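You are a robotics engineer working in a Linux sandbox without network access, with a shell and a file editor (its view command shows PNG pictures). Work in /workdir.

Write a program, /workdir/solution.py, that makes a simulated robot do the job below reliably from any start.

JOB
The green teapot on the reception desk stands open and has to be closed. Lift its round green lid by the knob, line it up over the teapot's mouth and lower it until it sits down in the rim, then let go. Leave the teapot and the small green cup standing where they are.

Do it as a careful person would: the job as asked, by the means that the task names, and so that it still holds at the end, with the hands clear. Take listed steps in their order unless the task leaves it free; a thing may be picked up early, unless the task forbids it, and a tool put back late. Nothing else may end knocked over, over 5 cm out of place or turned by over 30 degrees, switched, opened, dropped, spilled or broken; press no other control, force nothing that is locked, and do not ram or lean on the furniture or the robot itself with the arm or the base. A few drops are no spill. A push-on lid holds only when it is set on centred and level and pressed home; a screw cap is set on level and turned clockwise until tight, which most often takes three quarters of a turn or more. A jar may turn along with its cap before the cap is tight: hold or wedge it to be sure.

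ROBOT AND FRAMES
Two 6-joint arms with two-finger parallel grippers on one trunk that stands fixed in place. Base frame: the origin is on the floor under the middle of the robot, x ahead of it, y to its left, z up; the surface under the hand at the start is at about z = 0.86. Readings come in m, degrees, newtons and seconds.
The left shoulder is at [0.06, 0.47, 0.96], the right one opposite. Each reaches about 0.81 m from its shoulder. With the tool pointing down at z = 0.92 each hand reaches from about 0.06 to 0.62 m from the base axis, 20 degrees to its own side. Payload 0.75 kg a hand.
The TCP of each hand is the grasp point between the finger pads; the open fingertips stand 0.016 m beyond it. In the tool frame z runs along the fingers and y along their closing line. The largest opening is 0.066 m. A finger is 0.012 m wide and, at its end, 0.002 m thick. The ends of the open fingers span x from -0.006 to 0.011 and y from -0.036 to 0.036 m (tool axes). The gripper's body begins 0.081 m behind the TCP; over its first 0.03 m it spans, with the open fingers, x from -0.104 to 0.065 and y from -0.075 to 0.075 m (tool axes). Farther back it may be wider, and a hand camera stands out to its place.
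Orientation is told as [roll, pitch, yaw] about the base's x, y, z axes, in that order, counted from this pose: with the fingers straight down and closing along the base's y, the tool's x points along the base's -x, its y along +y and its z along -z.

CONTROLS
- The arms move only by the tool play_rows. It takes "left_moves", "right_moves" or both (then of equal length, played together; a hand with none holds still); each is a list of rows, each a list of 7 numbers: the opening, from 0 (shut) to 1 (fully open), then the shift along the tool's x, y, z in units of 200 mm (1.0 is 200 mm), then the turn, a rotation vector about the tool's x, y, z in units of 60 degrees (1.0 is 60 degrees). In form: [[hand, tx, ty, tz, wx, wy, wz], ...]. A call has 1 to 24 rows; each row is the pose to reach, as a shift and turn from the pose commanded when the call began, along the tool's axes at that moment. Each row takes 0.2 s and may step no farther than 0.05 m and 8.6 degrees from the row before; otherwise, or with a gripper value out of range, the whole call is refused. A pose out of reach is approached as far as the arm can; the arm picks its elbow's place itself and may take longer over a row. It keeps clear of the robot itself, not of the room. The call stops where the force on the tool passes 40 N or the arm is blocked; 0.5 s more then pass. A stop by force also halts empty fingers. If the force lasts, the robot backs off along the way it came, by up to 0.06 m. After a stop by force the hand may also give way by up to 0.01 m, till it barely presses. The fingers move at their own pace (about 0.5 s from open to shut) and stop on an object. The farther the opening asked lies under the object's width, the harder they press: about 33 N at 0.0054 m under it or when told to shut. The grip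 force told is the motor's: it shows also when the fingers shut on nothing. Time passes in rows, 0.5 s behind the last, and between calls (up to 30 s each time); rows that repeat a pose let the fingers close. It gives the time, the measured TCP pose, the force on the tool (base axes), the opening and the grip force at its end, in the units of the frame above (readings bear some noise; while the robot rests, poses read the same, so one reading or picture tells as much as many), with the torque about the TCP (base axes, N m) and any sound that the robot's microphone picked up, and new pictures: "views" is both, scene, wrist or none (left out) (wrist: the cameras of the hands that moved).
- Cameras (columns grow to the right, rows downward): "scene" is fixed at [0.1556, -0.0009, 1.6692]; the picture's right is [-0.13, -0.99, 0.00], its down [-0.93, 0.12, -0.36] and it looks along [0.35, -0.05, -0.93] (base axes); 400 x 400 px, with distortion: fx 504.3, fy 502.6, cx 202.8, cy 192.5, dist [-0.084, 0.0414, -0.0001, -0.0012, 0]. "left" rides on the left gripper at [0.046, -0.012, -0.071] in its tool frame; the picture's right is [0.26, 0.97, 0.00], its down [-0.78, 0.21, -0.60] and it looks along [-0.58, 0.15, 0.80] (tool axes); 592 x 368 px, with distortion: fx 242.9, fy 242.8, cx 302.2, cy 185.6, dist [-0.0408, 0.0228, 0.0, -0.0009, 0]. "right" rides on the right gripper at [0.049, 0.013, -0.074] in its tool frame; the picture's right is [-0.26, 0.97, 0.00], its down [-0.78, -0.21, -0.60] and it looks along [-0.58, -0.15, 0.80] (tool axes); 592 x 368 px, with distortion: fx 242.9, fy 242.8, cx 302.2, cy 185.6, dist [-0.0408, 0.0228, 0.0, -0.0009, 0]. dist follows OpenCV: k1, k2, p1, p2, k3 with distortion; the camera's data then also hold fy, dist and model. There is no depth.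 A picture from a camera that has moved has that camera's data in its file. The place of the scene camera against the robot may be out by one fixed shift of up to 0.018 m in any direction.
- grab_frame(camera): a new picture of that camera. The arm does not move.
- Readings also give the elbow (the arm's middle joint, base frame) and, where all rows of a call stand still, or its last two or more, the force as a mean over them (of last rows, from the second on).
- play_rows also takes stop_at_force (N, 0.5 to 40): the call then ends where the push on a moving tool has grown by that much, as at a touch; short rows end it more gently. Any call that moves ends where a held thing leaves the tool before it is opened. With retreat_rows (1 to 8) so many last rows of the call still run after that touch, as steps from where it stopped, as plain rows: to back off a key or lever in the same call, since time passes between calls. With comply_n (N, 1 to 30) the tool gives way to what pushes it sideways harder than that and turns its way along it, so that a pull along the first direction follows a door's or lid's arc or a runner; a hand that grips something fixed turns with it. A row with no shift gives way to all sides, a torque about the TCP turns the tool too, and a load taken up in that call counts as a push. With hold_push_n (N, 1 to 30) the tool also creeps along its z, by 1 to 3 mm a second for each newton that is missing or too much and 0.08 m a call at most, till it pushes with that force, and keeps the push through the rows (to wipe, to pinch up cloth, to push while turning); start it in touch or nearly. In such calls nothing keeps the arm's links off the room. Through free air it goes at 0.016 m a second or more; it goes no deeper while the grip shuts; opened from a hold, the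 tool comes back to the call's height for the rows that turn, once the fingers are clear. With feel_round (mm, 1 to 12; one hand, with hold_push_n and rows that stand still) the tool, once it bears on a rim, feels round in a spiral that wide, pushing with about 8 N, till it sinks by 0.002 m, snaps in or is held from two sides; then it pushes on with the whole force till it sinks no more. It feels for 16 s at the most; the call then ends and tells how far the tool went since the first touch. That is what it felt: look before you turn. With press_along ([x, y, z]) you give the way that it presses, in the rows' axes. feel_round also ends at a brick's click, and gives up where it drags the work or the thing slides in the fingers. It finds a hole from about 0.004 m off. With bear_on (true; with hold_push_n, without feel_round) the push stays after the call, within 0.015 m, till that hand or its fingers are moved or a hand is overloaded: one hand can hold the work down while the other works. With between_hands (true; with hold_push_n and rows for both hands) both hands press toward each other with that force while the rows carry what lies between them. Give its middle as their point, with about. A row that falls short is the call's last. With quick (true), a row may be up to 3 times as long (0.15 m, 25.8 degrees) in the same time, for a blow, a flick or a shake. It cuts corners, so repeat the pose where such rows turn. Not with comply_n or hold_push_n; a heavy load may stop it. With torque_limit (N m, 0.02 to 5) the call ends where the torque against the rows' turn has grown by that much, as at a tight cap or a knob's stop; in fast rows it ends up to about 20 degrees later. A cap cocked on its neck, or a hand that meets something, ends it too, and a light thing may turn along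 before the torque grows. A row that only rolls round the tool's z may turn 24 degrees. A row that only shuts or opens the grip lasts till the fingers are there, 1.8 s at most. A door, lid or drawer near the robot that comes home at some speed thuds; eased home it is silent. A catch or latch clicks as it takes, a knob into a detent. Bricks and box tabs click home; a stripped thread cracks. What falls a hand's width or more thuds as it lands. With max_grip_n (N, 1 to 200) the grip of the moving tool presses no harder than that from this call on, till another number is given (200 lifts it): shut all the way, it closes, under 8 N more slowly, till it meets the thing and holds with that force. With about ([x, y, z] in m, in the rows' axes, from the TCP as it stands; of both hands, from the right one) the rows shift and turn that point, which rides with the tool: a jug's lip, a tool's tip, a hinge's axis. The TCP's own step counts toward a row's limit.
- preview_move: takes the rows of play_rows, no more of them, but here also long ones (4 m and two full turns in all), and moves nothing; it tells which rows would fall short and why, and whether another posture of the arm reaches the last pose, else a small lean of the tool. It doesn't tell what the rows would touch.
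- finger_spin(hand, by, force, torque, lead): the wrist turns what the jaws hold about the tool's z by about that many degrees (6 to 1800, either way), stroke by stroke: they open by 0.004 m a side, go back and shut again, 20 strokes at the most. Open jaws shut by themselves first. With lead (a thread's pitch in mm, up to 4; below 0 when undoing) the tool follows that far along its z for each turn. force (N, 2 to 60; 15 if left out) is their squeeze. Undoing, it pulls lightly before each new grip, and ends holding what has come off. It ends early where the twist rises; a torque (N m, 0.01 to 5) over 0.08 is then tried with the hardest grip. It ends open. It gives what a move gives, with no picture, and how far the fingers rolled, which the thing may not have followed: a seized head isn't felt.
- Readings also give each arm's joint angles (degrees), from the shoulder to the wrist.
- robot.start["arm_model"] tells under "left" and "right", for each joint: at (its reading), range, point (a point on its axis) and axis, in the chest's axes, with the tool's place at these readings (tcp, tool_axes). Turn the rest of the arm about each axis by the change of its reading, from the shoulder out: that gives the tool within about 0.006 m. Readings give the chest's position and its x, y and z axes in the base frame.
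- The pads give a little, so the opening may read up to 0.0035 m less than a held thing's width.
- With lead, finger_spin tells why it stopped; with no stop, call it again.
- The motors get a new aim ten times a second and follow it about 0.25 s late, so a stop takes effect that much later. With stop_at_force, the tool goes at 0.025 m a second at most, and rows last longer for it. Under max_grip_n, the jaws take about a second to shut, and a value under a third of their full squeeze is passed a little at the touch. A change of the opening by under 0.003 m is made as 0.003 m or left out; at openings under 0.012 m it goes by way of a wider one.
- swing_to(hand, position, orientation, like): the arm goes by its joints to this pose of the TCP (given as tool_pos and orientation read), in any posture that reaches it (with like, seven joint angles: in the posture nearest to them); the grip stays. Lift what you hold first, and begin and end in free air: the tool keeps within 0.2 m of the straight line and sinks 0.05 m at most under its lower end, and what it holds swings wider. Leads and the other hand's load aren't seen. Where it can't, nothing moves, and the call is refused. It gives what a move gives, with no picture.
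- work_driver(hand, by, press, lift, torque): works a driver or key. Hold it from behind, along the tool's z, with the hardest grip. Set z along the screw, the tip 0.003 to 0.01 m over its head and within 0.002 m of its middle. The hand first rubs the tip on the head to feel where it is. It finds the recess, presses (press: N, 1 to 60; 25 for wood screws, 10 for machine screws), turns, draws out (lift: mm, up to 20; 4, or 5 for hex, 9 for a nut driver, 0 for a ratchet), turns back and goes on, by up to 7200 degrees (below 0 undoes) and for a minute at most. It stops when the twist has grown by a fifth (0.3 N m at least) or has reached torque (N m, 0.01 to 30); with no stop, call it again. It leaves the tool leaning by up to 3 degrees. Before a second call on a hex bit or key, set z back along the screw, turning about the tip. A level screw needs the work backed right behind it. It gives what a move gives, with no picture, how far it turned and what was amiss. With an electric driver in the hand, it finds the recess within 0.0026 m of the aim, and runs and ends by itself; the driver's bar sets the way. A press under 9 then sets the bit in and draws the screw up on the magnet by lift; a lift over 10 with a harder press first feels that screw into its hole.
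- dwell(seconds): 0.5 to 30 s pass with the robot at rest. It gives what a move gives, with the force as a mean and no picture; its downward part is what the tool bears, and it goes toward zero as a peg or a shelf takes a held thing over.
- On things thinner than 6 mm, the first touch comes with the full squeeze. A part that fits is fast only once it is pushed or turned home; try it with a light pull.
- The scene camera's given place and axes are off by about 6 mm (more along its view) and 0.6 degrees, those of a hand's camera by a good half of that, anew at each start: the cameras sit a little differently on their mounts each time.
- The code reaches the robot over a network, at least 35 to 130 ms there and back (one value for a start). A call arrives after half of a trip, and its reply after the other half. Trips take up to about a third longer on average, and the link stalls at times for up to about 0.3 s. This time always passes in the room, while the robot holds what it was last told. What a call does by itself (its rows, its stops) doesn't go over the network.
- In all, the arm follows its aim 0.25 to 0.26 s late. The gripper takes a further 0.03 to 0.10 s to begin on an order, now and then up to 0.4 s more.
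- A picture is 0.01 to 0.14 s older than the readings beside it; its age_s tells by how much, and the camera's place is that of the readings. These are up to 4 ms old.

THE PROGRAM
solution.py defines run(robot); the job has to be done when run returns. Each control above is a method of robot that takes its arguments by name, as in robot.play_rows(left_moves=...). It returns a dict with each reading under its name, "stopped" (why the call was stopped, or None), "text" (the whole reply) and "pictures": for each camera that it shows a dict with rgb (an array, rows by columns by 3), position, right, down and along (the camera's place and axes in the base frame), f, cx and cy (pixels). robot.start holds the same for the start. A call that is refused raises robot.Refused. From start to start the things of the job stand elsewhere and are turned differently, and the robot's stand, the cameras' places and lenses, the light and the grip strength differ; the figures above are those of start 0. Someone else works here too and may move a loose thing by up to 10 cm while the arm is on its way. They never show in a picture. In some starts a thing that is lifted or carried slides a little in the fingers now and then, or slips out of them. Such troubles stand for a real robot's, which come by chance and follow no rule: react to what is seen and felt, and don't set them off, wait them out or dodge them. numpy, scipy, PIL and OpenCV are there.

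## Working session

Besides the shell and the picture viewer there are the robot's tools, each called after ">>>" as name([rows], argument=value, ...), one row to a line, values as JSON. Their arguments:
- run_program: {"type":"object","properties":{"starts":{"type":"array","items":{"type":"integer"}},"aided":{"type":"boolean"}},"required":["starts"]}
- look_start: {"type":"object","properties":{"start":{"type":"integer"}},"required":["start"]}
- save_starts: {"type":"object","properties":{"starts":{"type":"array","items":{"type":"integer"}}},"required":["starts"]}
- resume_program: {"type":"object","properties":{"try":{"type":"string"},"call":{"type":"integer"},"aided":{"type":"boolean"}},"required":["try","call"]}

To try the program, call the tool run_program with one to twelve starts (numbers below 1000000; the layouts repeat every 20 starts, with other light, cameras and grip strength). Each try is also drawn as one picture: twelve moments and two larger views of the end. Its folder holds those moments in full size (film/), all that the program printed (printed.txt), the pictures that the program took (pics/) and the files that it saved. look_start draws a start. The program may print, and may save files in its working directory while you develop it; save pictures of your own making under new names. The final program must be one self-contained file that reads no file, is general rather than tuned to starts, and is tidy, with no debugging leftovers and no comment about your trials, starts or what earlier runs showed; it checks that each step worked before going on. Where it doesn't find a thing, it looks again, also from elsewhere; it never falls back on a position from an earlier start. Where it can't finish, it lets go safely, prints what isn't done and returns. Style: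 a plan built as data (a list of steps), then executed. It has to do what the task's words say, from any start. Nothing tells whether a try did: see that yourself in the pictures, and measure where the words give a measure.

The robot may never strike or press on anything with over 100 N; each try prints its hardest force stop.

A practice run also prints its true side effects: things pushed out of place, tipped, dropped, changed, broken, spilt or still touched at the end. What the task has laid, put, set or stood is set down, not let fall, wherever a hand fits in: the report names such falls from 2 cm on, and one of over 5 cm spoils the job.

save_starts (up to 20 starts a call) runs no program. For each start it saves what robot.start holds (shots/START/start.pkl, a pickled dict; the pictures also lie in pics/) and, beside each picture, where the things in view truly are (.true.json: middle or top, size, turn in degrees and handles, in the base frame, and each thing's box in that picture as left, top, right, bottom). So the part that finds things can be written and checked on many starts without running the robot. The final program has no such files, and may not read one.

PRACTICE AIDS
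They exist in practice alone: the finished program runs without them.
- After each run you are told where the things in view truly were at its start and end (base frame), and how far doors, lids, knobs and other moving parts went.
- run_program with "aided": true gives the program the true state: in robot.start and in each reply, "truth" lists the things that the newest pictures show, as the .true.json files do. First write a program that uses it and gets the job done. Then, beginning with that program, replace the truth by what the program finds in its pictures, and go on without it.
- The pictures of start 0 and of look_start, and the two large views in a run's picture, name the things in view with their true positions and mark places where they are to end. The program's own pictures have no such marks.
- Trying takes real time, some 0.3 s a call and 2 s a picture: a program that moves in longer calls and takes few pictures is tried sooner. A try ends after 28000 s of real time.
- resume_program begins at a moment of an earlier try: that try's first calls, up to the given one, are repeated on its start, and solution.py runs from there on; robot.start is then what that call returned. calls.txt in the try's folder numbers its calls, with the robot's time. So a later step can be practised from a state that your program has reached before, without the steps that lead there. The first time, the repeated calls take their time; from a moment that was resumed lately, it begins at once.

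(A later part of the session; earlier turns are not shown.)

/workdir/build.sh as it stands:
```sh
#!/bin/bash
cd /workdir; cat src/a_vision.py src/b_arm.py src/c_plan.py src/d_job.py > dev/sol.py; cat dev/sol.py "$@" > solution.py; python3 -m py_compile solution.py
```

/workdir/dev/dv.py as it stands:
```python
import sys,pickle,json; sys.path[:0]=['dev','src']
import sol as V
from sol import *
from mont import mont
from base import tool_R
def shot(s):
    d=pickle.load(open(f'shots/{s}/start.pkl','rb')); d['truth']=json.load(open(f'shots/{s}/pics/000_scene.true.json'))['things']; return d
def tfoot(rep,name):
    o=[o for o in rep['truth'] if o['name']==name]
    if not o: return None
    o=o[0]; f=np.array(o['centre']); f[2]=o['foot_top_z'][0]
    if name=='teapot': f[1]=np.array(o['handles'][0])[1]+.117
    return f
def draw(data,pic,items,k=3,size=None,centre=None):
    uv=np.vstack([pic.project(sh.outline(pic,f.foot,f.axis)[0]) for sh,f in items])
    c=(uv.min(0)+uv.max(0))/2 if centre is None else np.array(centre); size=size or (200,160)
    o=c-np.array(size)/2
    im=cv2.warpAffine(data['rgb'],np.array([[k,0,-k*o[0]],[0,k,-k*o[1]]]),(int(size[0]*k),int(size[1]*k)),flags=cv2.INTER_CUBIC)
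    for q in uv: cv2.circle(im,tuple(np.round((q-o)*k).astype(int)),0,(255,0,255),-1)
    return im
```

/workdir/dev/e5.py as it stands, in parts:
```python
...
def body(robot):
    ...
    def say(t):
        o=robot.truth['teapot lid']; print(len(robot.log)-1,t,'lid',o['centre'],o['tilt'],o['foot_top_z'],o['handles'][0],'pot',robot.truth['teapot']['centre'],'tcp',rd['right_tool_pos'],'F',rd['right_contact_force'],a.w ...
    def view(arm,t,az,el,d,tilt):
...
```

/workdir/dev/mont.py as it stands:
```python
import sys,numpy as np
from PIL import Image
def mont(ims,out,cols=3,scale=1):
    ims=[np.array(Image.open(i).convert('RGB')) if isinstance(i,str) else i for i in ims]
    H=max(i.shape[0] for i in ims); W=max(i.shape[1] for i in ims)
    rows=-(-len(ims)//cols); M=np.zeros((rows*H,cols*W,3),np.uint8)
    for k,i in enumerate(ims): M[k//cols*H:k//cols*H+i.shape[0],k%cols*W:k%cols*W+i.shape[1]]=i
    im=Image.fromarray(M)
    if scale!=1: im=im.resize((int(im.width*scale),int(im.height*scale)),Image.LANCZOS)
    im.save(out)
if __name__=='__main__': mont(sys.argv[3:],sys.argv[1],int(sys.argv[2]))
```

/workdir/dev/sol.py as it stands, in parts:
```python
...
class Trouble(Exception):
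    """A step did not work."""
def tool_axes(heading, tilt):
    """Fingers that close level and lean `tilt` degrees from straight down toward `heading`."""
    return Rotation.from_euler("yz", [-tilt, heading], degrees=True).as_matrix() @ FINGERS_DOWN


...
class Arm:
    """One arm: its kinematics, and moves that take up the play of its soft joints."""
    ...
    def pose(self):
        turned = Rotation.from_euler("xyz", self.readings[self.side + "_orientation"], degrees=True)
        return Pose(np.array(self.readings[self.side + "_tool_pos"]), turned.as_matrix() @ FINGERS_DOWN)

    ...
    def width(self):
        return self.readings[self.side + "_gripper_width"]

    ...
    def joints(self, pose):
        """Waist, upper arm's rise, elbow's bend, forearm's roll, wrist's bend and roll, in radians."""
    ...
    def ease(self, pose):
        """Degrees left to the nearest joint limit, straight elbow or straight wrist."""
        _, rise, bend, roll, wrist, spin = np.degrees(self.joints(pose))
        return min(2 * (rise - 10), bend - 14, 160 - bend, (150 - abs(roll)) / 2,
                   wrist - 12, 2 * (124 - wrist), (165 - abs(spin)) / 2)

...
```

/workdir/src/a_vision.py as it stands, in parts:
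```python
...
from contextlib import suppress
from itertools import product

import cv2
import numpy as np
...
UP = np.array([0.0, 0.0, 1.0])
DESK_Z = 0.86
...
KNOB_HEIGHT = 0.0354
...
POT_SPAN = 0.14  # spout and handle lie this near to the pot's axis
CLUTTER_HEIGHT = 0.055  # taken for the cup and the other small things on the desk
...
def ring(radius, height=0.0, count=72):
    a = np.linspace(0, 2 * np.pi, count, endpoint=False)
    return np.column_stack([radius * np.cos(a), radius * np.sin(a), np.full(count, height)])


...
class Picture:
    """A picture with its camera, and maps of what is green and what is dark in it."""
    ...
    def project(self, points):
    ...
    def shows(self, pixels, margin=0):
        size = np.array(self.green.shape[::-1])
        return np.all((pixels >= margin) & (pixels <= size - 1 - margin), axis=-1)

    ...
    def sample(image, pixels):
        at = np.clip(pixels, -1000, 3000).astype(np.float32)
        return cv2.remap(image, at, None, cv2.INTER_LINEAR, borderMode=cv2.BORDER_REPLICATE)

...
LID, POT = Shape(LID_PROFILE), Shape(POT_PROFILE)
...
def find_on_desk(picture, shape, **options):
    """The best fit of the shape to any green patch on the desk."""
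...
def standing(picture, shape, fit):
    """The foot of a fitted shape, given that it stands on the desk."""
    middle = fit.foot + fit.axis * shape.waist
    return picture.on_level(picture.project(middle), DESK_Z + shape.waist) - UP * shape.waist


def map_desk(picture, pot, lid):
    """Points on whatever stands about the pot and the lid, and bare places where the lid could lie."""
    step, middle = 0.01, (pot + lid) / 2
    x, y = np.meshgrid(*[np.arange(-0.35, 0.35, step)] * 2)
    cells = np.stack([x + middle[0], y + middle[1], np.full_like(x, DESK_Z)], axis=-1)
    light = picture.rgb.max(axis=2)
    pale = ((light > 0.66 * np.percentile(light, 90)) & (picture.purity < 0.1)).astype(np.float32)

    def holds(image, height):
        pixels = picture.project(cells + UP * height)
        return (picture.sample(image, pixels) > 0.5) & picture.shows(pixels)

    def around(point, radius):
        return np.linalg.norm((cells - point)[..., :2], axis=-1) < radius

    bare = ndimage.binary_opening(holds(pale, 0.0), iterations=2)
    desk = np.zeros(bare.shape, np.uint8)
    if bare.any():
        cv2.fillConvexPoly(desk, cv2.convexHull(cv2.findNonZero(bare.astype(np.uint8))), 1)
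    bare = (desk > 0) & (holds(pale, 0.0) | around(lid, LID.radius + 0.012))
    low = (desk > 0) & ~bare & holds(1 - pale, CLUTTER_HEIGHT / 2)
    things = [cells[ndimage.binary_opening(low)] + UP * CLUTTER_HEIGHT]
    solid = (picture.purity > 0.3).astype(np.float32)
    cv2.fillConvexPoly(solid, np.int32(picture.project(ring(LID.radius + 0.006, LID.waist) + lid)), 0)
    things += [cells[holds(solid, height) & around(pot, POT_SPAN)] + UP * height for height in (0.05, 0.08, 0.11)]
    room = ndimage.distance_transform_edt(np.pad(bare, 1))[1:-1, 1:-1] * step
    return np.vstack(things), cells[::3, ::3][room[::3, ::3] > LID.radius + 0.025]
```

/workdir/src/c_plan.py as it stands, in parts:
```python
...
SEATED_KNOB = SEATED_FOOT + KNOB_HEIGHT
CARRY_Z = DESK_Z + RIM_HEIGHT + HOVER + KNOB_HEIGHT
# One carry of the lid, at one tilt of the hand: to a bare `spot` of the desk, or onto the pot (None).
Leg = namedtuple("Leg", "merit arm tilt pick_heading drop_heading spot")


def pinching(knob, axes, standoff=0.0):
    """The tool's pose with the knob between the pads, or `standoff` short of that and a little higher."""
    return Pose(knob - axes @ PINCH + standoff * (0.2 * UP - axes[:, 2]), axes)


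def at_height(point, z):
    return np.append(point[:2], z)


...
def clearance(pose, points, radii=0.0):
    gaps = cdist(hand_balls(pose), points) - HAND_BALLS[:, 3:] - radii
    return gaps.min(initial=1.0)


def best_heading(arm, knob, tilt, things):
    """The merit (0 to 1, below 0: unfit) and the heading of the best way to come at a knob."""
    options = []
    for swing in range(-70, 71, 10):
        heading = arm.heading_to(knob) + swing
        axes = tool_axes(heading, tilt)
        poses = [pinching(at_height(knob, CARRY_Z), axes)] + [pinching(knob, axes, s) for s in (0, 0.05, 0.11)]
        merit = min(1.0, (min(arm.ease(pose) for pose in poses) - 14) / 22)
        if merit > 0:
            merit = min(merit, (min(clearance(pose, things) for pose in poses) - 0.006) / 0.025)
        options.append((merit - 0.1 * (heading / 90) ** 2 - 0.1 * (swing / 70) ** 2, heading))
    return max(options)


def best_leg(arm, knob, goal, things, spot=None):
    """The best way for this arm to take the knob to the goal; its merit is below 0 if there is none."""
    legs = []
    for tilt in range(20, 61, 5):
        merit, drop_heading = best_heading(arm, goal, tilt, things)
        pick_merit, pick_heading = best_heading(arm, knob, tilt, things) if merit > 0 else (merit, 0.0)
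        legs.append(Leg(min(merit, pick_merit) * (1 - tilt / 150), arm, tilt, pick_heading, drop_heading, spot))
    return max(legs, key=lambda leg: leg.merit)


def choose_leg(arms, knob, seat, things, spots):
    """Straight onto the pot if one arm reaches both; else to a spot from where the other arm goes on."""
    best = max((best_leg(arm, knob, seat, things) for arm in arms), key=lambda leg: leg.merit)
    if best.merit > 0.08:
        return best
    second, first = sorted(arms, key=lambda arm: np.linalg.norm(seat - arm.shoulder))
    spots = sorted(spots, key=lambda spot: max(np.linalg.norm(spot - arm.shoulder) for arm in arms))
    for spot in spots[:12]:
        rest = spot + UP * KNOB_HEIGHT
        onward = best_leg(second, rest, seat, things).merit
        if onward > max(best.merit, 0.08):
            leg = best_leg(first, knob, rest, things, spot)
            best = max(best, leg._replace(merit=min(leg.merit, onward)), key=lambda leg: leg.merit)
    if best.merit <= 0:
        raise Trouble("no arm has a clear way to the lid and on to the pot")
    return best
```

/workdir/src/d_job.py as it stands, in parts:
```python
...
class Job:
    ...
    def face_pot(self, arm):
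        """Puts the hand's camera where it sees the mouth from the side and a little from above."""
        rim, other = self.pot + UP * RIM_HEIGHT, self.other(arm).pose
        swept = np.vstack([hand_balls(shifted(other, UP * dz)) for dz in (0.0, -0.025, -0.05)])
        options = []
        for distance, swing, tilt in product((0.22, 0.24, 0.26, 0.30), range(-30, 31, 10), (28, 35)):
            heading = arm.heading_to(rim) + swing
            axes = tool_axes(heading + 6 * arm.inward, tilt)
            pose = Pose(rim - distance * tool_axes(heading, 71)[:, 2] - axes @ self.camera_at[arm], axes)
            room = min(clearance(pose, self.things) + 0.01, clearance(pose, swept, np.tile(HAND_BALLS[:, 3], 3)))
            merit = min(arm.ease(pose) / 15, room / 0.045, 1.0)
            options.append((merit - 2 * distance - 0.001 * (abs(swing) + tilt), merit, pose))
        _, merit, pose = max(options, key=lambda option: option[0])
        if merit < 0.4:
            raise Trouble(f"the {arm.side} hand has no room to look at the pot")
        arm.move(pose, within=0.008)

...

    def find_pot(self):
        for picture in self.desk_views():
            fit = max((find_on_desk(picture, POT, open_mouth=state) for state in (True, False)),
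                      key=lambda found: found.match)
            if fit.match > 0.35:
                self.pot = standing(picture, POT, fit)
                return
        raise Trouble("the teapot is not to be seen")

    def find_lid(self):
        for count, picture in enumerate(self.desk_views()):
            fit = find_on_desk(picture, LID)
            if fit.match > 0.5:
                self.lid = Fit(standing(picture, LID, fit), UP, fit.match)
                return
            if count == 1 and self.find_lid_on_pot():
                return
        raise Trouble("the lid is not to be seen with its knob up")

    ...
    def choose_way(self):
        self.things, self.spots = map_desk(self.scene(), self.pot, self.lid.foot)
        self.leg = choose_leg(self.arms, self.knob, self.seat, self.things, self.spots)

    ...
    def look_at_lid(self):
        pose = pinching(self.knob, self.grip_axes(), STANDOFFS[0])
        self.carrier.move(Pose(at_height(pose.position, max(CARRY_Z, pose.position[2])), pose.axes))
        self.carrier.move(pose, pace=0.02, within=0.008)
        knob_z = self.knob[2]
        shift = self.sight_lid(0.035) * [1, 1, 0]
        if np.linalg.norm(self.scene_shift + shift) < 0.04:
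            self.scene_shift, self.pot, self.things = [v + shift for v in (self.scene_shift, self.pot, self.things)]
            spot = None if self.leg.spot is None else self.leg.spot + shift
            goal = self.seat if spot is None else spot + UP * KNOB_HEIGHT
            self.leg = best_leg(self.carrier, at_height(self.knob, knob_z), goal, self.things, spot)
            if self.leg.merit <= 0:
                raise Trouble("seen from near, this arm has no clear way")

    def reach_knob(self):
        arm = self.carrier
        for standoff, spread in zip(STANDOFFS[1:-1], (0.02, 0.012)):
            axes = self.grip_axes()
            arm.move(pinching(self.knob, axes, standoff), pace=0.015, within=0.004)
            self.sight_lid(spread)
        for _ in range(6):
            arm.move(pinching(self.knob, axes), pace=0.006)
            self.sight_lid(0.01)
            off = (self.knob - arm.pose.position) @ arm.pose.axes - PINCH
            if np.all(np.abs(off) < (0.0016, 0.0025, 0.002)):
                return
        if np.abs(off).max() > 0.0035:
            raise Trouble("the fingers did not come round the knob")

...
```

View /workdir/pics/z.png

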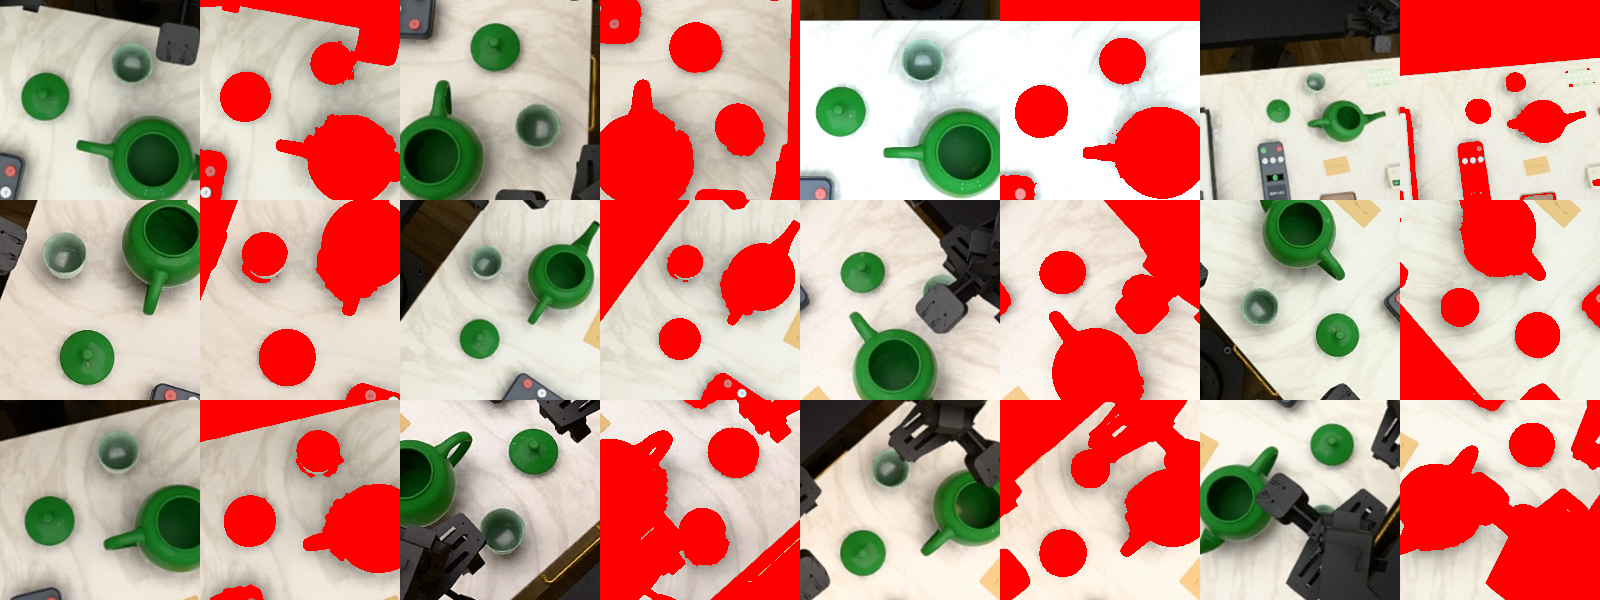

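```bash
cd /workdir && python3 - <<'E'
p='src/a_vision.py'; s=open(p).read()
i=s.index('def map_desk')
s=s[:i]+'''def map_desk(picture, pot, lid):
    """Points on whatever stands about the pot and the lid, and bare places where the lid could lie."""
    step, middle = 0.01, (pot + lid) / 2
    x, y = np.meshgrid(*[np.arange(-0.35, 0.35, step)] * 2)
    cells = np.stack([x + middle[0], y + middle[1], np.full_like(x, DESK_Z)], axis=-1)
    light = picture.rgb.max(axis=2)
    tint = picture.rgb / np.median(picture.rgb[light >= np.percentile(light, 85)], axis=0)
    pale = np.float32((tint.max(axis=2) > 0.58) & (tint[..., 1] < 1.06 * tint[..., 0]))
    green = np.float32(picture.purity > 0.3)
    brim = np.int32(np.round(picture.project(ring(LID.radius + 0.009, LID.waist) + lid)))
    cv2.fillConvexPoly(pale, brim, 1)
    cv2.fillConvexPoly(green, brim, 0)

    def holds(image, height):
        pixels = picture.project(cells + UP * height)
        return (picture.sample(image, pixels) > 0.5) & picture.shows(pixels)

    bare = ndimage.binary_opening(holds(pale, 0.0), iterations=2)
    desk = np.zeros(bare.shape, np.uint8)
    if bare.any():
        cv2.fillConvexPoly(desk, cv2.convexHull(cv2.findNonZero(np.uint8(bare))), 1)
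    clutter = ndimage.binary_opening((desk > 0) & holds(1 - pale, 0.8 * CLUTTER_HEIGHT))
    by_pot = np.linalg.norm(cells - pot, axis=-1) < POT_SPAN
    things = [cells[clutter] + UP * CLUTTER_HEIGHT]
    things += [cells[holds(green, height) & by_pot] + UP * height for height in (0.08, 0.11)]
    room = ndimage.distance_transform_edt(np.pad(bare & ~clutter, 1))[1:-1, 1:-1] * step
    return np.vstack(things), cells[::3, ::3][room[::3, ::3] > LID.radius + 0.025]
'''
open(p,'w').write(s)
p='src/c_plan.py'; s=open(p).read()
s=s.replace("(min(arm.ease(pose) for pose in poses) - 14) / 22)","(min(arm.ease(pose) for pose in poses) - 8) / 28)")
i=s.index('def choose_leg')
s=s[:i]+'''def choose_leg(carriers, arms, knob, seat, things, spots):
    """Straight onto the pot if one of the carriers can; else to a spot from where one of the arms goes on."""
    best = max((best_leg(arm, knob, seat, things) for arm in carriers), key=merit_of)
    if best.merit < FAIR_MERIT:
        for spot in sorted(spots, key=lambda spot: max(np.linalg.norm(spot - arm.shoulder) for arm in arms))[:16]:
            rest = spot + UP * KNOB_HEIGHT
            onward = max(best_leg(arm, rest, seat, things).merit for arm in arms)
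            if onward > max(best.merit, 1.5 * FAIR_MERIT):
                leg = max((best_leg(arm, knob, rest, things, spot) for arm in carriers), key=merit_of)
                best = max(best, leg._replace(merit=min(leg.merit, onward)), key=merit_of)
    if best.merit <= 0:
        raise Trouble("there is no clear way to the lid and on to the pot")
    return best
'''
s=s.replace("return max(legs, key=lambda leg: leg.merit)","return max(legs, key=merit_of)")
s=s.replace('''pick_heading drop_heading spot")
''','''pick_heading drop_heading spot")
FAIR_MERIT = 0.05
merit_of = itemgetter(0)
''')
open(p,'w').write(s)
p='src/a_vision.py'; s=open(p).read()
s=s.replace("from itertools import product\n","from itertools import product\nfrom operator import itemgetter\n")
open(p,'w').write(s)
p='src/d_job.py'; s=open(p).read()
s=s.replace("choose_leg(self.arms, self.knob,","choose_leg(self.arms, self.arms, self.knob,")
a=s.index("            self.scene_shift, self.pot, self.things = ["); b=s.index("    def reach_knob")
s=s[:a]+'''            for places in (self.scene_shift, self.pot, self.things, self.spots):
                places += shift
        self.leg = choose_leg([self.carrier], self.arms, at_height(self.knob, knob_z), self.seat,
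                              self.things, self.spots)

'''+s[b:]
s=s.replace("key=lambda option: option[0]","key=merit_of")
open(p,'w').write(s)
E
bash build.sh dev/spy.py; cat > dev/t8.py <<'E'
from dv import *
import time
def world(s):
    d=shot(s); pic=Picture(d['pictures']['scene'])
    l=standing(pic,LID,find_on_desk(pic,LID)); pic.position+=tfoot(d,'teapot lid')-l
    l=standing(pic,LID,find_on_desk(pic,LID)); p=standing(pic,POT,find_on_desk(pic,POT,open_mouth=True))
    return d,l,p,*map_desk(pic,p,l)
d,l0,p0,th0,sp0=world(5)
arms=[Arm(None,h,d) for h in('left','right')]
def lim(a,k,t,h,th):
    ax=tool_axes(h,t); P=[pinching(at_height(k,CARRY_Z),ax)]+[pinching(k,ax,s) for s in(0,.05,.11)]
    J=np.degrees([a.joints(p) for p in P]); return 'rise%.0f bend%.0f wr%.0f cl%.0f'%(J[:,1].min(),J[:,2].min(),J[:,4].min(),1e3*min(clearance(p,th) for p in P))
if __name__=='__main__':
  for x in(.39,.44,.49):
    for y in(-.2,-.15,-.1,-.05,0):
        sh=np.array([x,y,.86])-l0; l,p,th,sp=l0+sh,p0+sh,th0+sh,sp0+sh; t=time.time()
        g=choose_leg(arms,arms,l+UP*KNOB_HEIGHT,p+UP*SEATED_KNOB,th,sp)
        print(x,y,'%s %.2f T%d %d %d'%(g.arm.side,g.merit,g.tilt,g.pick_heading,g.drop_heading),g.spot,'%.1fs'%(time.time()-t),'|',lim(g.arm,l+UP*KNOB_HEIGHT,g.tilt,g.pick_heading,th),'|',lim(g.arm,p+UP*SEATED_KNOB,g.tilt,g.drop_heading,th))
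E
python3 dev/t8.py; python3 - <<'E'
import sys; sys.path.insert(0,'/workdir/dev')
import os; os.chdir('/workdir')
from dv import *
for s in range(0,40,5):
    d=shot(s); print(s,d['chest position'],np.round(tfoot(d,'teapot lid'),3),Arm(None,'left',d).shoulder.round(3))
E
```

```text
0.39 -0.2 right 0.57 T40 -10 29 None 0.1s | rise67 bend88 wr48 cl51 | rise49 bend45 wr50 cl26
0.39 -0.15 right 0.44 T45 -5 52 None 0.1s | rise62 bend84 wr49 cl47 | rise45 bend41 wr41 cl26
0.39 -0.1 left 0.34 T50 -29 -2 None 0.1s | rise36 bend37 wr38 cl32 | rise61 bend72 wr51 cl26
0.39 -0.05 left 0.51 T50 -17 1 None 0.1s | rise40 bend48 wr45 cl36 | rise67 bend80 wr51 cl26
0.39 0 left 0.63 T30 -24 -13 None 0.1s | rise47 bend45 wr47 cl53 | rise72 bend74 wr51 cl26
0.44 -0.2 right 0.48 T45 -14 36 None 0.1s | rise61 bend82 wr49 cl44 | rise46 bend42 wr42 cl26
0.44 -0.15 right 0.30 T55 0 29 None 0.1s | rise58 bend87 wr44 cl44 | rise39 bend36 wr38 cl26
0.44 -0.1 left 0.21 T60 -26 0 None 0.1s | rise31 bend38 wr36 cl16 | rise55 bend69 wr50 cl26
0.44 -0.05 left 0.45 T60 -13 5 None 0.1s | rise35 bend47 wr46 cl26 | rise60 bend77 wr50 cl26
0.44 0 left 0.55 T45 -11 0 None 0.1s | rise42 bend47 wr46 cl47 | rise67 bend78 wr44 cl26
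0.49 -0.2 right 0.32 T55 -7 23 None 0.1s | rise57 bend85 wr44 cl38 | rise39 bend37 wr38 cl26
0.49 -0.15 right 0.13 T60 -13 36 None 0.1s | rise48 bend74 wr56 cl26 | rise35 bend31 wr27 cl26
0.49 -0.1 left 0.11 T60 -32 3 None 0.1s | rise29 bend31 wr26 cl13 | rise47 bend56 wr51 cl26
0.49 -0.05 left 0.32 T60 -20 7 None 0.1s | rise33 bend43 wr35 cl20 | rise53 bend65 wr50 cl26
0.49 0 left 0.48 T55 -7 12 None 0.1s | rise36 bend44 wr46 cl38 | rise57 bend69 wr51 cl26
0 [-0.0002, -0.0002, 0.9601] [ 0.44 -0.15  0.86] [0.06 0.47 0.96]
5 [-0.0, 0.0001, 0.96] [ 0.49 -0.15  0.86] [0.06 0.47 0.96]
10 [0.0, 0.0, 0.9599] [ 0.49 -0.2   0.86] [0.06 0.47 0.96]
15 [-0.0, -0.0001, 0.96] [ 0.44 -0.1   0.86] [0.06 0.47 0.96]
20 [-0.0, 0.0, 0.9598] [ 0.44 -0.15  0.86] [0.06 0.47 0.96]
25 [-0.0001, 0.0001, 0.9598] [ 0.49 -0.15  0.86] [0.06 0.47 0.96]
30 [0.0, -0.0002, 0.96] [ 0.49 -0.2   0.86] [0.06 0.47 0.96]
35 [0.0001, -0.0, 0.9601] [ 0.44 -0.1   0.86] [0.06 0.47 0.96]
```

>>> run_program(starts=[0,1,4], aided=true)

```text
start 0: the program ran to its end; ended at 56 s after 47 calls; force stops 0; side effects: none; picture: runs/008_start0/film.png
truly, at the start (base frame, m): teapot lid middle [0.44, -0.15, 0.88], turned -90.0 degrees; teapot middle [0.51, 0.053, 0.919], turned -90.0 degrees; tea cup middle [0.36, -0.01, 0.888], turned -90.0 degrees; card terminal enter button middle [0.575, -0.226, 0.898], slid to -0.0 (shut 0.0, open 0.003); card terminal cancel button middle [0.575, -0.174, 0.898], slid to -0.0 (shut 0.0, open 0.003); card terminal nails key middle [0.61, -0.226, 0.898], slid to -0.0 (shut 0.0, open 0.003); card terminal lash key middle [0.61, -0.2, 0.898], slid to -0.0 (shut 0.0, open 0.003); visit card middle [0.35, 0.26, 0.86], turned -87.0 degrees; card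 terminal facial key middle [0.61, -0.174, 0.898], slid to -0.0 (shut 0.0, open 0.003); card terminal middle [0.65, -0.2, 0.878], turned -90.0 degrees; sample drawer middle [0.476, -0.1, 0.719], slid to 0.0 (shut 0.0, open 0.39); loyalty stamp middle [0.49, 0.32, 0.899], turned -90.0 degrees; visit card middle [0.35, 0.42, 0.86], turned -90.0 degrees; gift card middle [0.65, 0.02, 0.86], turned -85.0 degrees; till cash drawer middle [0.565, -0.57, 0.896], slid to 0.0 (shut 0.0, open 0.3)
truly, at the end (base frame, m): teapot lid middle [0.513, 0.049, 0.989], turned -59.0 degrees; teapot middle [0.51, 0.053, 0.919], turned -90.0 degrees; visit card middle [0.35, 0.26, 0.86], turned -87.0 degrees; loyalty stamp middle [0.49, 0.32, 0.899], turned -90.0 degrees; coin middle [0.496, -0.445, 0.884], turned -90.0 degrees; ink pad middle [0.51, 0.46, 0.868], turned -90.0 degrees; coin middle [0.496, -0.508, 0.884], turned -90.0 degrees; tea cup middle [0.36, -0.01, 0.888], turned -90.0 degrees; card terminal enter button middle [0.575, -0.226, 0.898], slid to -0.0 (shut 0.0, open 0.003); card terminal cancel button middle [0.575, -0.174, 0.898], slid to -0.0 (shut 0.0, open 0.003); coin middle [0.496, -0.57, 0.884], turned -90.0 degrees; card terminal nails key middle [0.61, -0.226, 0.898], slid to -0.0 (shut 0.0, open 0.003); card terminal lash key middle [0.61, -0.2, 0.898], slid to -0.0 (shut 0.0, open 0.003)
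truly, parts that move: card terminal enter button slides from 0 (shut) to 3 (open) mm: -0 at the start, -0 to -0 on the way, -0 at the end; card terminal cancel button slides from 0 (shut) to 3 (open) mm: -0 at the start, -0 to -0 on the way, -0 at the end; card terminal nails key slides from 0 (shut) to 3 (open) mm: -0 at the start, -0 to -0 on the way, -0 at the end; card terminal lash key slides from 0 (shut) to 3 (open) mm: -0 at the start, -0 to -0 on the way, -0 at the end; card terminal facial key slides from 0 (shut) to 3 (open) mm: -0 at the start, -0 to -0 on the way, -0 at the end; sample drawer slides from 0 (shut) to 390 (open) mm: 0 at the start, 0 to 0 on the way, 0 at the end; till cash drawer slides from 0 (shut) to 300 (open) mm: 0 at the start, 0 to 0 on the way, 0 at the end; treatment timer start button slides from 0 (shut) to 3 (open) mm: -0 at the start, -0 to -0 on the way, -0 at the end
The lid sits in the teapot's rim.

start 1: the program ran to its end; ended at 59 s after 45 calls; force stops 0; side effects: none; picture: runs/008_start1/film.png
truly, at the start (base frame, m): teapot lid middle [0.39, -0.05, 0.88], turned -90.0 degrees; teapot middle [0.46, 0.153, 0.919], turned -90.0 degrees; tea cup middle [0.31, 0.09, 0.888], turned -90.0 degrees; visit card middle [0.3, 0.36, 0.86], turned -87.0 degrees; card terminal cancel button middle [0.525, -0.074, 0.898], slid to -0.0 (shut 0.0, open 0.003); card terminal enter button middle [0.525, -0.126, 0.898], slid to -0.0 (shut 0.0, open 0.003); loyalty stamp middle [0.44, 0.42, 0.899], turned -90.0 degrees; gift card middle [0.6, 0.12, 0.86], turned -85.0 degrees; card terminal facial key middle [0.56, -0.074, 0.898], slid to -0.0 (shut 0.0, open 0.003); card terminal lash key middle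 [0.56, -0.1, 0.898], slid to -0.0 (shut 0.0, open 0.003); card terminal nails key middle [0.56, -0.126, 0.898], slid to -0.0 (shut 0.0, open 0.003); treatment timer start button middle [0.643, 0.302, 0.887], slid to -0.0 (shut 0.0, open 0.003); card terminal middle [0.6, -0.1, 0.878], turned -90.0 degrees; visit card middle [0.3, 0.52, 0.86], turned -90.0 degrees; treatment timer middle [0.66, 0.33, 0.872], turned -90.0 degrees; till one key middle [0.49, -0.445, 1.021], slid to -0.0 (shut 0.0, open 0.002)
truly, at the end (base frame, m): teapot lid middle [0.461, 0.152, 0.989], turned -80.0 degrees; teapot middle [0.46, 0.153, 0.919], turned -90.0 degrees; visit card middle [0.3, 0.36, 0.86], turned -87.0 degrees; till one key middle [0.49, -0.445, 1.021], slid to -0.0 (shut 0.0, open 0.002); coin middle [0.446, -0.345, 0.884], turned -90.0 degrees; coin middle [0.446, -0.408, 0.884], turned -90.0 degrees; tea cup middle [0.31, 0.09, 0.888], turned -90.0 degrees; loyalty stamp middle [0.44, 0.42, 0.899], turned -90.0 degrees; coin middle [0.446, -0.47, 0.884], turned -90.0 degrees; till cash key middle [0.467, -0.589, 1.014], slid to -0.0 (shut 0.0, open 0.002); till cash drawer middle [0.515, -0.47, 0.896], slid to 0.0 (shut 0.0, open 0.3); card terminal enter button middle [0.525, -0.126, 0.898], slid to -0.0 (shut 0.0, open 0.003); till void key middle [0.536, -0.589, 1.036], slid to -0.0 (shut 0.0, open 0.002); card terminal nails key middle [0.56, -0.126, 0.898], slid to -0.0 (shut 0.0, open 0.003); card terminal cancel button middle [0.525, -0.074, 0.898], slid to -0.0 (shut 0.0, open 0.003); card terminal lash key middle [0.56, -0.1, 0.898], slid to -0.0 (shut 0.0, open 0.003)
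truly, parts that move: card terminal cancel button slides from 0 (shut) to 3 (open) mm: -0 at the start, -0 to -0 on the way, -0 at the end; card terminal enter button slides from 0 (shut) to 3 (open) mm: -0 at the start, -0 to -0 on the way, -0 at the end; card terminal facial key slides from 0 (shut) to 3 (open) mm: -0 at the start, -0 to -0 on the way, -0 at the end; card terminal lash key slides from 0 (shut) to 3 (open) mm: -0 at the start, -0 to -0 on the way, -0 at the end; card terminal nails key slides from 0 (shut) to 3 (open) mm: -0 at the start, -0 to -0 on the way, -0 at the end; treatment timer start button slides from 0 (shut) to 3 (open) mm: -0 at the start, -0 to -0 on the way, -0 at the end; till one key slides from 0 (shut) to 2 (open) mm: -0 at the start, -0 to -0 on the way, -0 at the end; till five key slides from 0 (shut) to 2 (open) mm: -0 at the start, -0 to -0 on the way, -0 at the end
The lid sits in the teapot's rim.

start 4: the program ran to its end; ended at 52 s after 37 calls; force stops 0; side effects: none; picture: runs/008_start4/film.png
truly, at the start (base frame, m): teapot lid middle [0.49, -0.15, 0.88], turned -90.0 degrees; teapot middle [0.56, 0.054, 0.919], turned -90.0 degrees; tea cup middle [0.41, -0.01, 0.888], turned -90.0 degrees; visit card middle [0.4, 0.26, 0.86], turned -87.0 degrees; card terminal enter button middle [0.625, -0.226, 0.898], slid to -0.0 (shut 0.0, open 0.003); card terminal cancel button middle [0.625, -0.174, 0.898], slid to -0.0 (shut 0.0, open 0.003); loyalty stamp middle [0.54, 0.32, 0.899], turned -90.0 degrees; card terminal lash key middle [0.66, -0.2, 0.898], slid to -0.0 (shut 0.0, open 0.003); card terminal nails key middle [0.66, -0.226, 0.898], slid to -0.0 (shut 0.0, open 0.003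); card terminal facial key middle [0.66, -0.174, 0.898], slid to -0.0 (shut 0.0, open 0.003); visit card middle [0.4, 0.42, 0.86], turned -90.0 degrees; card terminal middle [0.7, -0.2, 0.878], turned -90.0 degrees; sample drawer middle [0.526, -0.1, 0.719], slid to 0.0 (shut 0.0, open 0.39); till one key middle [0.59, -0.545, 1.021], slid to -0.0 (shut 0.0, open 0.002); gift card middle [0.7, 0.02, 0.86], turned -85.0 degrees; ink pad middle [0.56, 0.46, 0.868], turned -90.0 degrees
truly, at the end (base frame, m): teapot lid middle [0.561, 0.047, 0.989], turned -49.0 degrees; teapot middle [0.56, 0.054, 0.919], turned -90.0 degrees; visit card middle [0.4, 0.26, 0.86], turned -87.0 degrees; loyalty stamp middle [0.54, 0.32, 0.899], turned -90.0 degrees; tea cup middle [0.41, -0.01, 0.888], turned -90.0 degrees; ink pad middle [0.56, 0.46, 0.868], turned -90.0 degrees; card terminal enter button middle [0.625, -0.226, 0.898], slid to -0.0 (shut 0.0, open 0.003)
truly, parts that move: card terminal enter button slides from 0 (shut) to 3 (open) mm: -0 at the start, -0 to -0 on the way, -0 at the end; card terminal cancel button slides from 0 (shut) to 3 (open) mm: -0 at the start, -0 to -0 on the way, -0 at the end; card terminal lash key slides from 0 (shut) to 3 (open) mm: -0 at the start, -0 to -0 on the way, -0 at the end; card terminal nails key slides from 0 (shut) to 3 (open) mm: -0 at the start, -0 to -0 on the way, -0 at the end; card terminal facial key slides from 0 (shut) to 3 (open) mm: -0 at the start, -0 to -0 on the way, -0 at the end; sample drawer slides from 0 (shut) to 390 (open) mm: 0 at the start, 0 to 0 on the way, 0 at the end; till one key slides from 0 (shut) to 2 (open) mm: -0 at the start, -0 to -0 on the way, -0 at the end; treatment timer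 start button slides from 0 (shut) to 3 (open) mm: -0 at the start, -0 to -0 on the way, -0 at the end
The lid sits in the teapot's rim.
```

```bash
cd /workdir && python3 - <<'E'
import pickle
L=pickle.load(open('runs/008_start0/log.pkl','rb'))
r=L[30][1]; print(L[30][0],[k for k in r]); print([o for o in r['truth'] if 'teapot' in o['name']])
E
ls runs/008_start0; cat > dev/rep.py <<'E'
from dv import *
np.set_printoptions(precision=1,suppress=True,linewidth=170)
def thing(r,n): 
    o=[o for o in r.get('truth',[]) if o['name']==n]; return o[0] if o else None
def rep(run,full=True):
    L=pickle.load(open(f'{run}/log.pkl','rb')); E=pickle.load(open(f'{run}/ev.pkl','rb'))
    print('==',run)
    for i,(tag,r) in enumerate(L):
        if i==0: continue
        a=r['args']; s=''
        if 'camera' in a:
            s='see '+a['camera'][0]
            l,p=thing(r,'teapot lid'),thing(r,'teapot')
            for e in E:
                if e[0]==i and e[2]=='fit' and tag not in('find_pot','find_lid'): s+=' %s%.2f'%(e[3][0][0],e[3][1][2])
                if e[0]==i and e[2]=='off': s+=' off%s ax%s'%(e[3][0]*1e3,np.degrees(e[3][1][:2]))
            if l and p:
                c=np.array(l['centre'])-tfoot(r,'teapot')-[0,0,.129]
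                s+=' | true%s tilt %s'%(c*1e3,l.get('tilt_deg',l.get('tilt')))
        else:
            h=[k for k in a if k.endswith('_moves')]
            if h:
                h=h[0][:-6]; s='mv %s n%d %s w%.1f F%s %s'%(h[0],len(a[h+'_moves']),np.array(r[h+'_tool_pos'])*1e3,r[h+'_gripper_width']*1e3,np.round(r[h+'_contact_force']),r['stopped'] or '')
        for e in E:
            if e[0]==i and e[2] in('leg','trouble'): s+='\n      >> %s %s'%(e[2],e[3])
        if full or 'see' in s or '>>' in s: print(i,'%.0f'%r.get('time',0),tag[:9],s)
if __name__=='__main__':
    for run in sys.argv[2:]: rep(run,sys.argv[1]=='f')
E
python3 dev/rep.py f runs/008_start0; python3 dev/rep.py s runs/008_start{1,4}
```

```text
seat_lid ['stopped', 'text', 'taken', 'truth', 'pictures', 'args']
[{'name': 'teapot lid', 'centre': [0.511, 0.049, 0.994], 'size': [0.086, 0.086, 0.04], 'yaw': -59.0, 'tilt': 1, 'foot_top_z': [0.973, 1.016], 'handles': [[0.511, 0.049, 1.01]]}, {'name': 'teapot', 'centre': [0.51, 0.053, 0.919], 'size': [0.253, 0.14, 0.119], 'yaw': -90.0, 'tilt': 0, 'foot_top_z': [0.86, 0.979], 'handles': [[0.51, -0.067, 0.928]]}]
calls.txt
ev.pkl
film
film.png
log.pkl
pics
printed.txt
solution.py
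== runs/008_start0
1 3 clear_han mv l n10 [ 248.3  311.7 1120. ] w66.0 F[ 7. -7.  8.] 
2 5 clear_han mv r n8 [ 249.  -310.2 1120.6] w66.0 F[8. 6. 8.] 
3 0 find_pot see s | true[ -70. -200. -109.] tilt 0
4 0 find_lid see s | true[ -70. -200. -109.] tilt 0
5 0 choose_wa see s | true[ -70. -200. -109.] tilt 0
      >> leg ('right', 50, -2, 38, 0.35, None, array([0., 0.]))
6 8 look_at_l mv r n10 [ 354.2 -161.9 1049.1] w66.0 F[ -4. -13.  -5.] 
7 10 look_at_l mv r n5 [ 356.5 -162.1  997. ] w66.0 F[-0.  4.  7.] 
8 0 look_at_l see r L0.53 | true[ -70. -200. -109.] tilt 0
      >> leg ('right', 55, 1, 30, 0.25, None, array([-5., 22.]))
9 12 reach_kno mv r n7 [ 388.8 -139.7  949.2] w66.0 F[ -7. -12.   2.] 
10 0 reach_kno see r L0.61 | true[ -70. -200. -109.] tilt 0
11 14 reach_kno mv r n5 [ 415.2 -139.2  923.6] w66.0 F[ -8. -12.   2.] 
12 0 reach_kno see r L0.60 | true[ -70. -200. -109.] tilt 0
13 16 reach_kno mv r n6 [ 431.6 -139.   906. ] w66.0 F[ -9. -12.   2.] 
14 0 reach_kno see r L0.56 | true[ -70. -200. -109.] tilt 0
15 17 grip_knob mv r n3 [ 431.9 -138.9  905.8] w18.6 F[ -8. -12.   3.] 
16 19 lift_lid mv r n5 [ 431.9 -140.3  919.5] w18.6 F[-1. -2. -9.] 
17 0 lift_lid see r L0.51 | true[ -70. -200.  -95.] tilt 1
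18 22 lift_lid mv r n9 [ 429.7 -141.2 1058.1] w18.6 F[ 1.  4. -7.] 
19 25 carry_lid mv r n13 [ 504.6   59.7 1058. ] w18.6 F[-19. -26.  -9.] 
20 28 watch_mou mv l n11 [ 452.6  174.3 1021.9] w66.0 F[-13.   6.  -2.] 
21 0 watch_mou see l P0.69 | true[ 2.  8. 43.] tilt 3
22 0 line_up see l P0.71 L0.71 off[-0.5 11.6 43.3] ax[ 1.9 -1.7] | true[ 2.  8. 43.] tilt 3
23 29 line_up mv r n4 [ 503.8   49.4 1059.7] w18.6 F[19. 29.  5.] 
24 0 line_up see l P0.71 L0.73 off[ 0.7 -2.1 44.4] ax[0.1 0.2] off[ 0.7 -2.1 44.4] ax[0.1 0.2] | true[ 2. -4. 44.] tilt 1
25 31 seat_lid mv r n7 [ 504.4   50.7 1032.6] w18.6 F[4. 4. 7.] 
26 0 seat_lid see l L0.60 off[ 1.  -1.2 17.5] ax[0.  0.7] | true[ 3. -3. 17.] tilt 1
27 33 seat_lid mv r n3 [ 503.2   52.2 1028.9] w18.6 F[3. 4. 7.] 
28 0 seat_lid see l L0.70 off[ 0.2  0.5 13.8] ax[0.1 0.8] | true[ 2. -1. 13.] tilt 1
29 34 seat_lid mv r n6 [ 502.3   52.3 1021. ] w18.6 F[17. 27.  2.] 
30 0 seat_lid see l L0.36 off[-0.3  0.7  6.7] ax[0.2 0.5] | true[ 1. -1.  5.] tilt 1
31 36 seat_lid mv r n6 [ 503.    51.8 1016.5] w18.6 F[5. 8. 6.] 
32 0 seat_lid see l L0.27 off[1.2 0.4 2.7] ax[-0.3  0.3] | true[ 2. -2.  1.] tilt 1
33 38 seat_lid mv r n4 [ 503.2   52.1 1015.8] w18.6 F[5. 7. 7.] 
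34 0 seat_lid see l L0.27 off[1.5 0.8 1.6] ax[-0.4  0.2] | true[ 2. -2.  0.] tilt 1
35 39 seat_lid mv r n4 [ 503.2   53.1 1015.4] w18.6 F[2. 4. 6.] 
36 0 seat_lid see l L0.24 off[1.5 1.7 1.3] ax[-0.8  0.3] | true[ 3. -1.  0.] tilt 0
37 41 seat_lid mv r n3 [ 503.4   53.5 1015.3] w18.6 F[10. 16. 11.] 
38 0 seat_lid see l L0.23 off[2.1 2.2 1.7] ax[-0.9  0.2] | true[ 3. -1.  0.] tilt 0
39 42 let_go mv r n3 [ 502.5   52.1 1010.7] w66.0 F[-1. -3.  2.] 
40 43 let_go mv r n4 [ 495.4   47.5 1029.7] w66.0 F[ 9. 13. -4.] 
41 46 let_go mv r n10 [ 442.9   20.2 1103.7] w66.0 F[13. 20.  4.] 
42 0 check_clo see l C0.61 L0.24 off[3.7 1.7 0.9] ax[0.4 0.4] | true[ 3. -1.  0.] tilt 0
43 49 check_clo mv l n11 [ 247.8  313.1 1118.5] w66.0 F[ 4. -1. -6.] 
44 51 check_clo mv r n9 [ 413.1  -26.1 1004.9] w66.0 F[2. 3. 4.] 
45 0 check_clo see r C0.71 L0.49 off[ 0.6 -0.4  0.4] ax[-1.2  0.8] | true[ 3. -1.  0.] tilt 0
46 53 clear_han mv r n4 [ 413.8  -26.5 1047.4] w66.0 F[-13. -17. -10.] 
47 56 clear_han mv r n14 [ 246.7 -313.8 1125.8] w66.0 F[6. 7. 6.] 
== runs/008_start1
3 0 find_pot see s | true[ -70. -200. -109.] tilt 0
4 0 find_lid see s | true[ -70. -200. -109.] tilt 0
5 0 choose_wa see s | true[ -70. -200. -109.] tilt 0
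      >> leg ('left', 45, -18, -8, 0.54, None, array([0., 0.]))
8 0 look_at_l see l L0.82 | true[ -70. -200. -109.] tilt 0
      >> leg ('left', 45, -16, -7, 0.54, None, array([13.,  7.]))
10 0 reach_kno see l L0.74 | true[ -70. -200. -109.] tilt 0
12 0 reach_kno see l L0.74 | true[ -70. -200. -109.] tilt 0
14 0 reach_kno see l L0.71 | true[ -70. -200. -109.] tilt 0
17 0 lift_lid see l L0.70 | true[ -70. -198.  -96.] tilt 1
21 0 watch_mou see r P0.67 | true[ 4. 10. 47.] tilt 4
22 0 line_up see r P0.67 L0.67 off[ 3.1  6.9 47.7] ax[-0.7  3.5] | true[ 4. 10. 47.] tilt 4
24 0 line_up see r P0.66 L0.66 off[-1.7 -1.  47.7] ax[-0.2  0.7] off[-1.7 -1.  47.7] ax[-0.2  0.7] | true[-1.  2. 47.] tilt 1
26 0 seat_lid see r L0.68 off[-1.8  1.3 12.8] ax[0.  0.6] | true[-1.  5. 12.] tilt 1
28 0 seat_lid see r L0.67 off[ 1.   0.5 15.9] ax[0.2 0.4] | true[ 2.  4. 15.] tilt 1
30 0 seat_lid see r L0.66 off[ 0.4 -0.7 11.3] ax[0.1 0.6] | true[ 1.  2. 10.] tilt 1
32 0 seat_lid see r L0.35 off[-0.8  0.1  5.4] ax[-0.1  0.4] | true[0. 3. 5.] tilt 1
34 0 seat_lid see r L0.33 off[-0.3 -0.9  1.3] ax[-0.3  0.4] | true[1. 2. 1.] tilt 1
36 0 seat_lid see r L0.33 off[ 0.  -0.8  0.9] ax[-0.6  0.2] | true[1. 2. 0.] tilt 0
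40 0 check_clo see r C0.65 L0.47 off[ 1.4 -0.2  0.3] ax[ 0.7 -0.3] | true[1. 2. 0.] tilt 0
43 0 check_clo see l C0.56 L0.43 off[0.7 0.7 0. ] ax[-0.5 -0.3] | true[1. 2. 0.] tilt 0
== runs/008_start4
3 0 find_pot see s | true[ -70. -200. -109.] tilt 0
4 0 find_lid see s | true[ -70. -200. -109.] tilt 0
5 0 choose_wa see s | true[ -70. -200. -109.] tilt 0
      >> leg ('right', 60, -12, 37, 0.13, None, array([0., 0.]))
8 0 look_at_l see r L0.55 | true[ -70. -200. -109.] tilt 0
      >> leg ('right', 60, -14, 26, 0.15, None, array([  3., -14.]))
10 0 reach_kno see r L0.61 | true[ -70. -200. -109.] tilt 0
12 0 reach_kno see r L0.53 | true[ -70. -200. -109.] tilt 0
14 0 reach_kno see r L0.46 | true[ -70. -200. -109.] tilt 0
17 0 lift_lid see r L0.55 | true[ -70. -200.  -93.] tilt 0
21 0 watch_mou see l P0.68 | true[-1. -1. 38.] tilt 2
22 0 line_up see l P0.70 L0.65 off[-2.5  1.3 38.5] ax[-0.7  1.2] off[-2.5  1.3 38.5] ax[-0.7  1.2] | true[-1. -1. 38.] tilt 2
24 0 seat_lid see l L0.67 off[-1.2 -0.1 13.4] ax[-0.5  1.6] | true[ 1. -2. 13.] tilt 2
26 0 seat_lid see l L0.38 off[-0.2  0.9  8.3] ax[-0.6  1.5] | true[ 2. -1.  8.] tilt 2
28 0 seat_lid see l L0.25 off[ 0.  -0.1  0.6] ax[-0.6  1.2] | true[ 1. -2.  0.] tilt 2
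32 0 check_clo see l C0.64 L0.27 off[-0.7 -0.8  1. ] ax[-0.1  0.1] | true[ 1. -3.  0.] tilt 0
35 0 check_clo see r C0.69 L0.52 off[ 1.  -0.8  0.4] ax[-0.5  0.7] | true[ 1. -3.  0.] tilt 0
```

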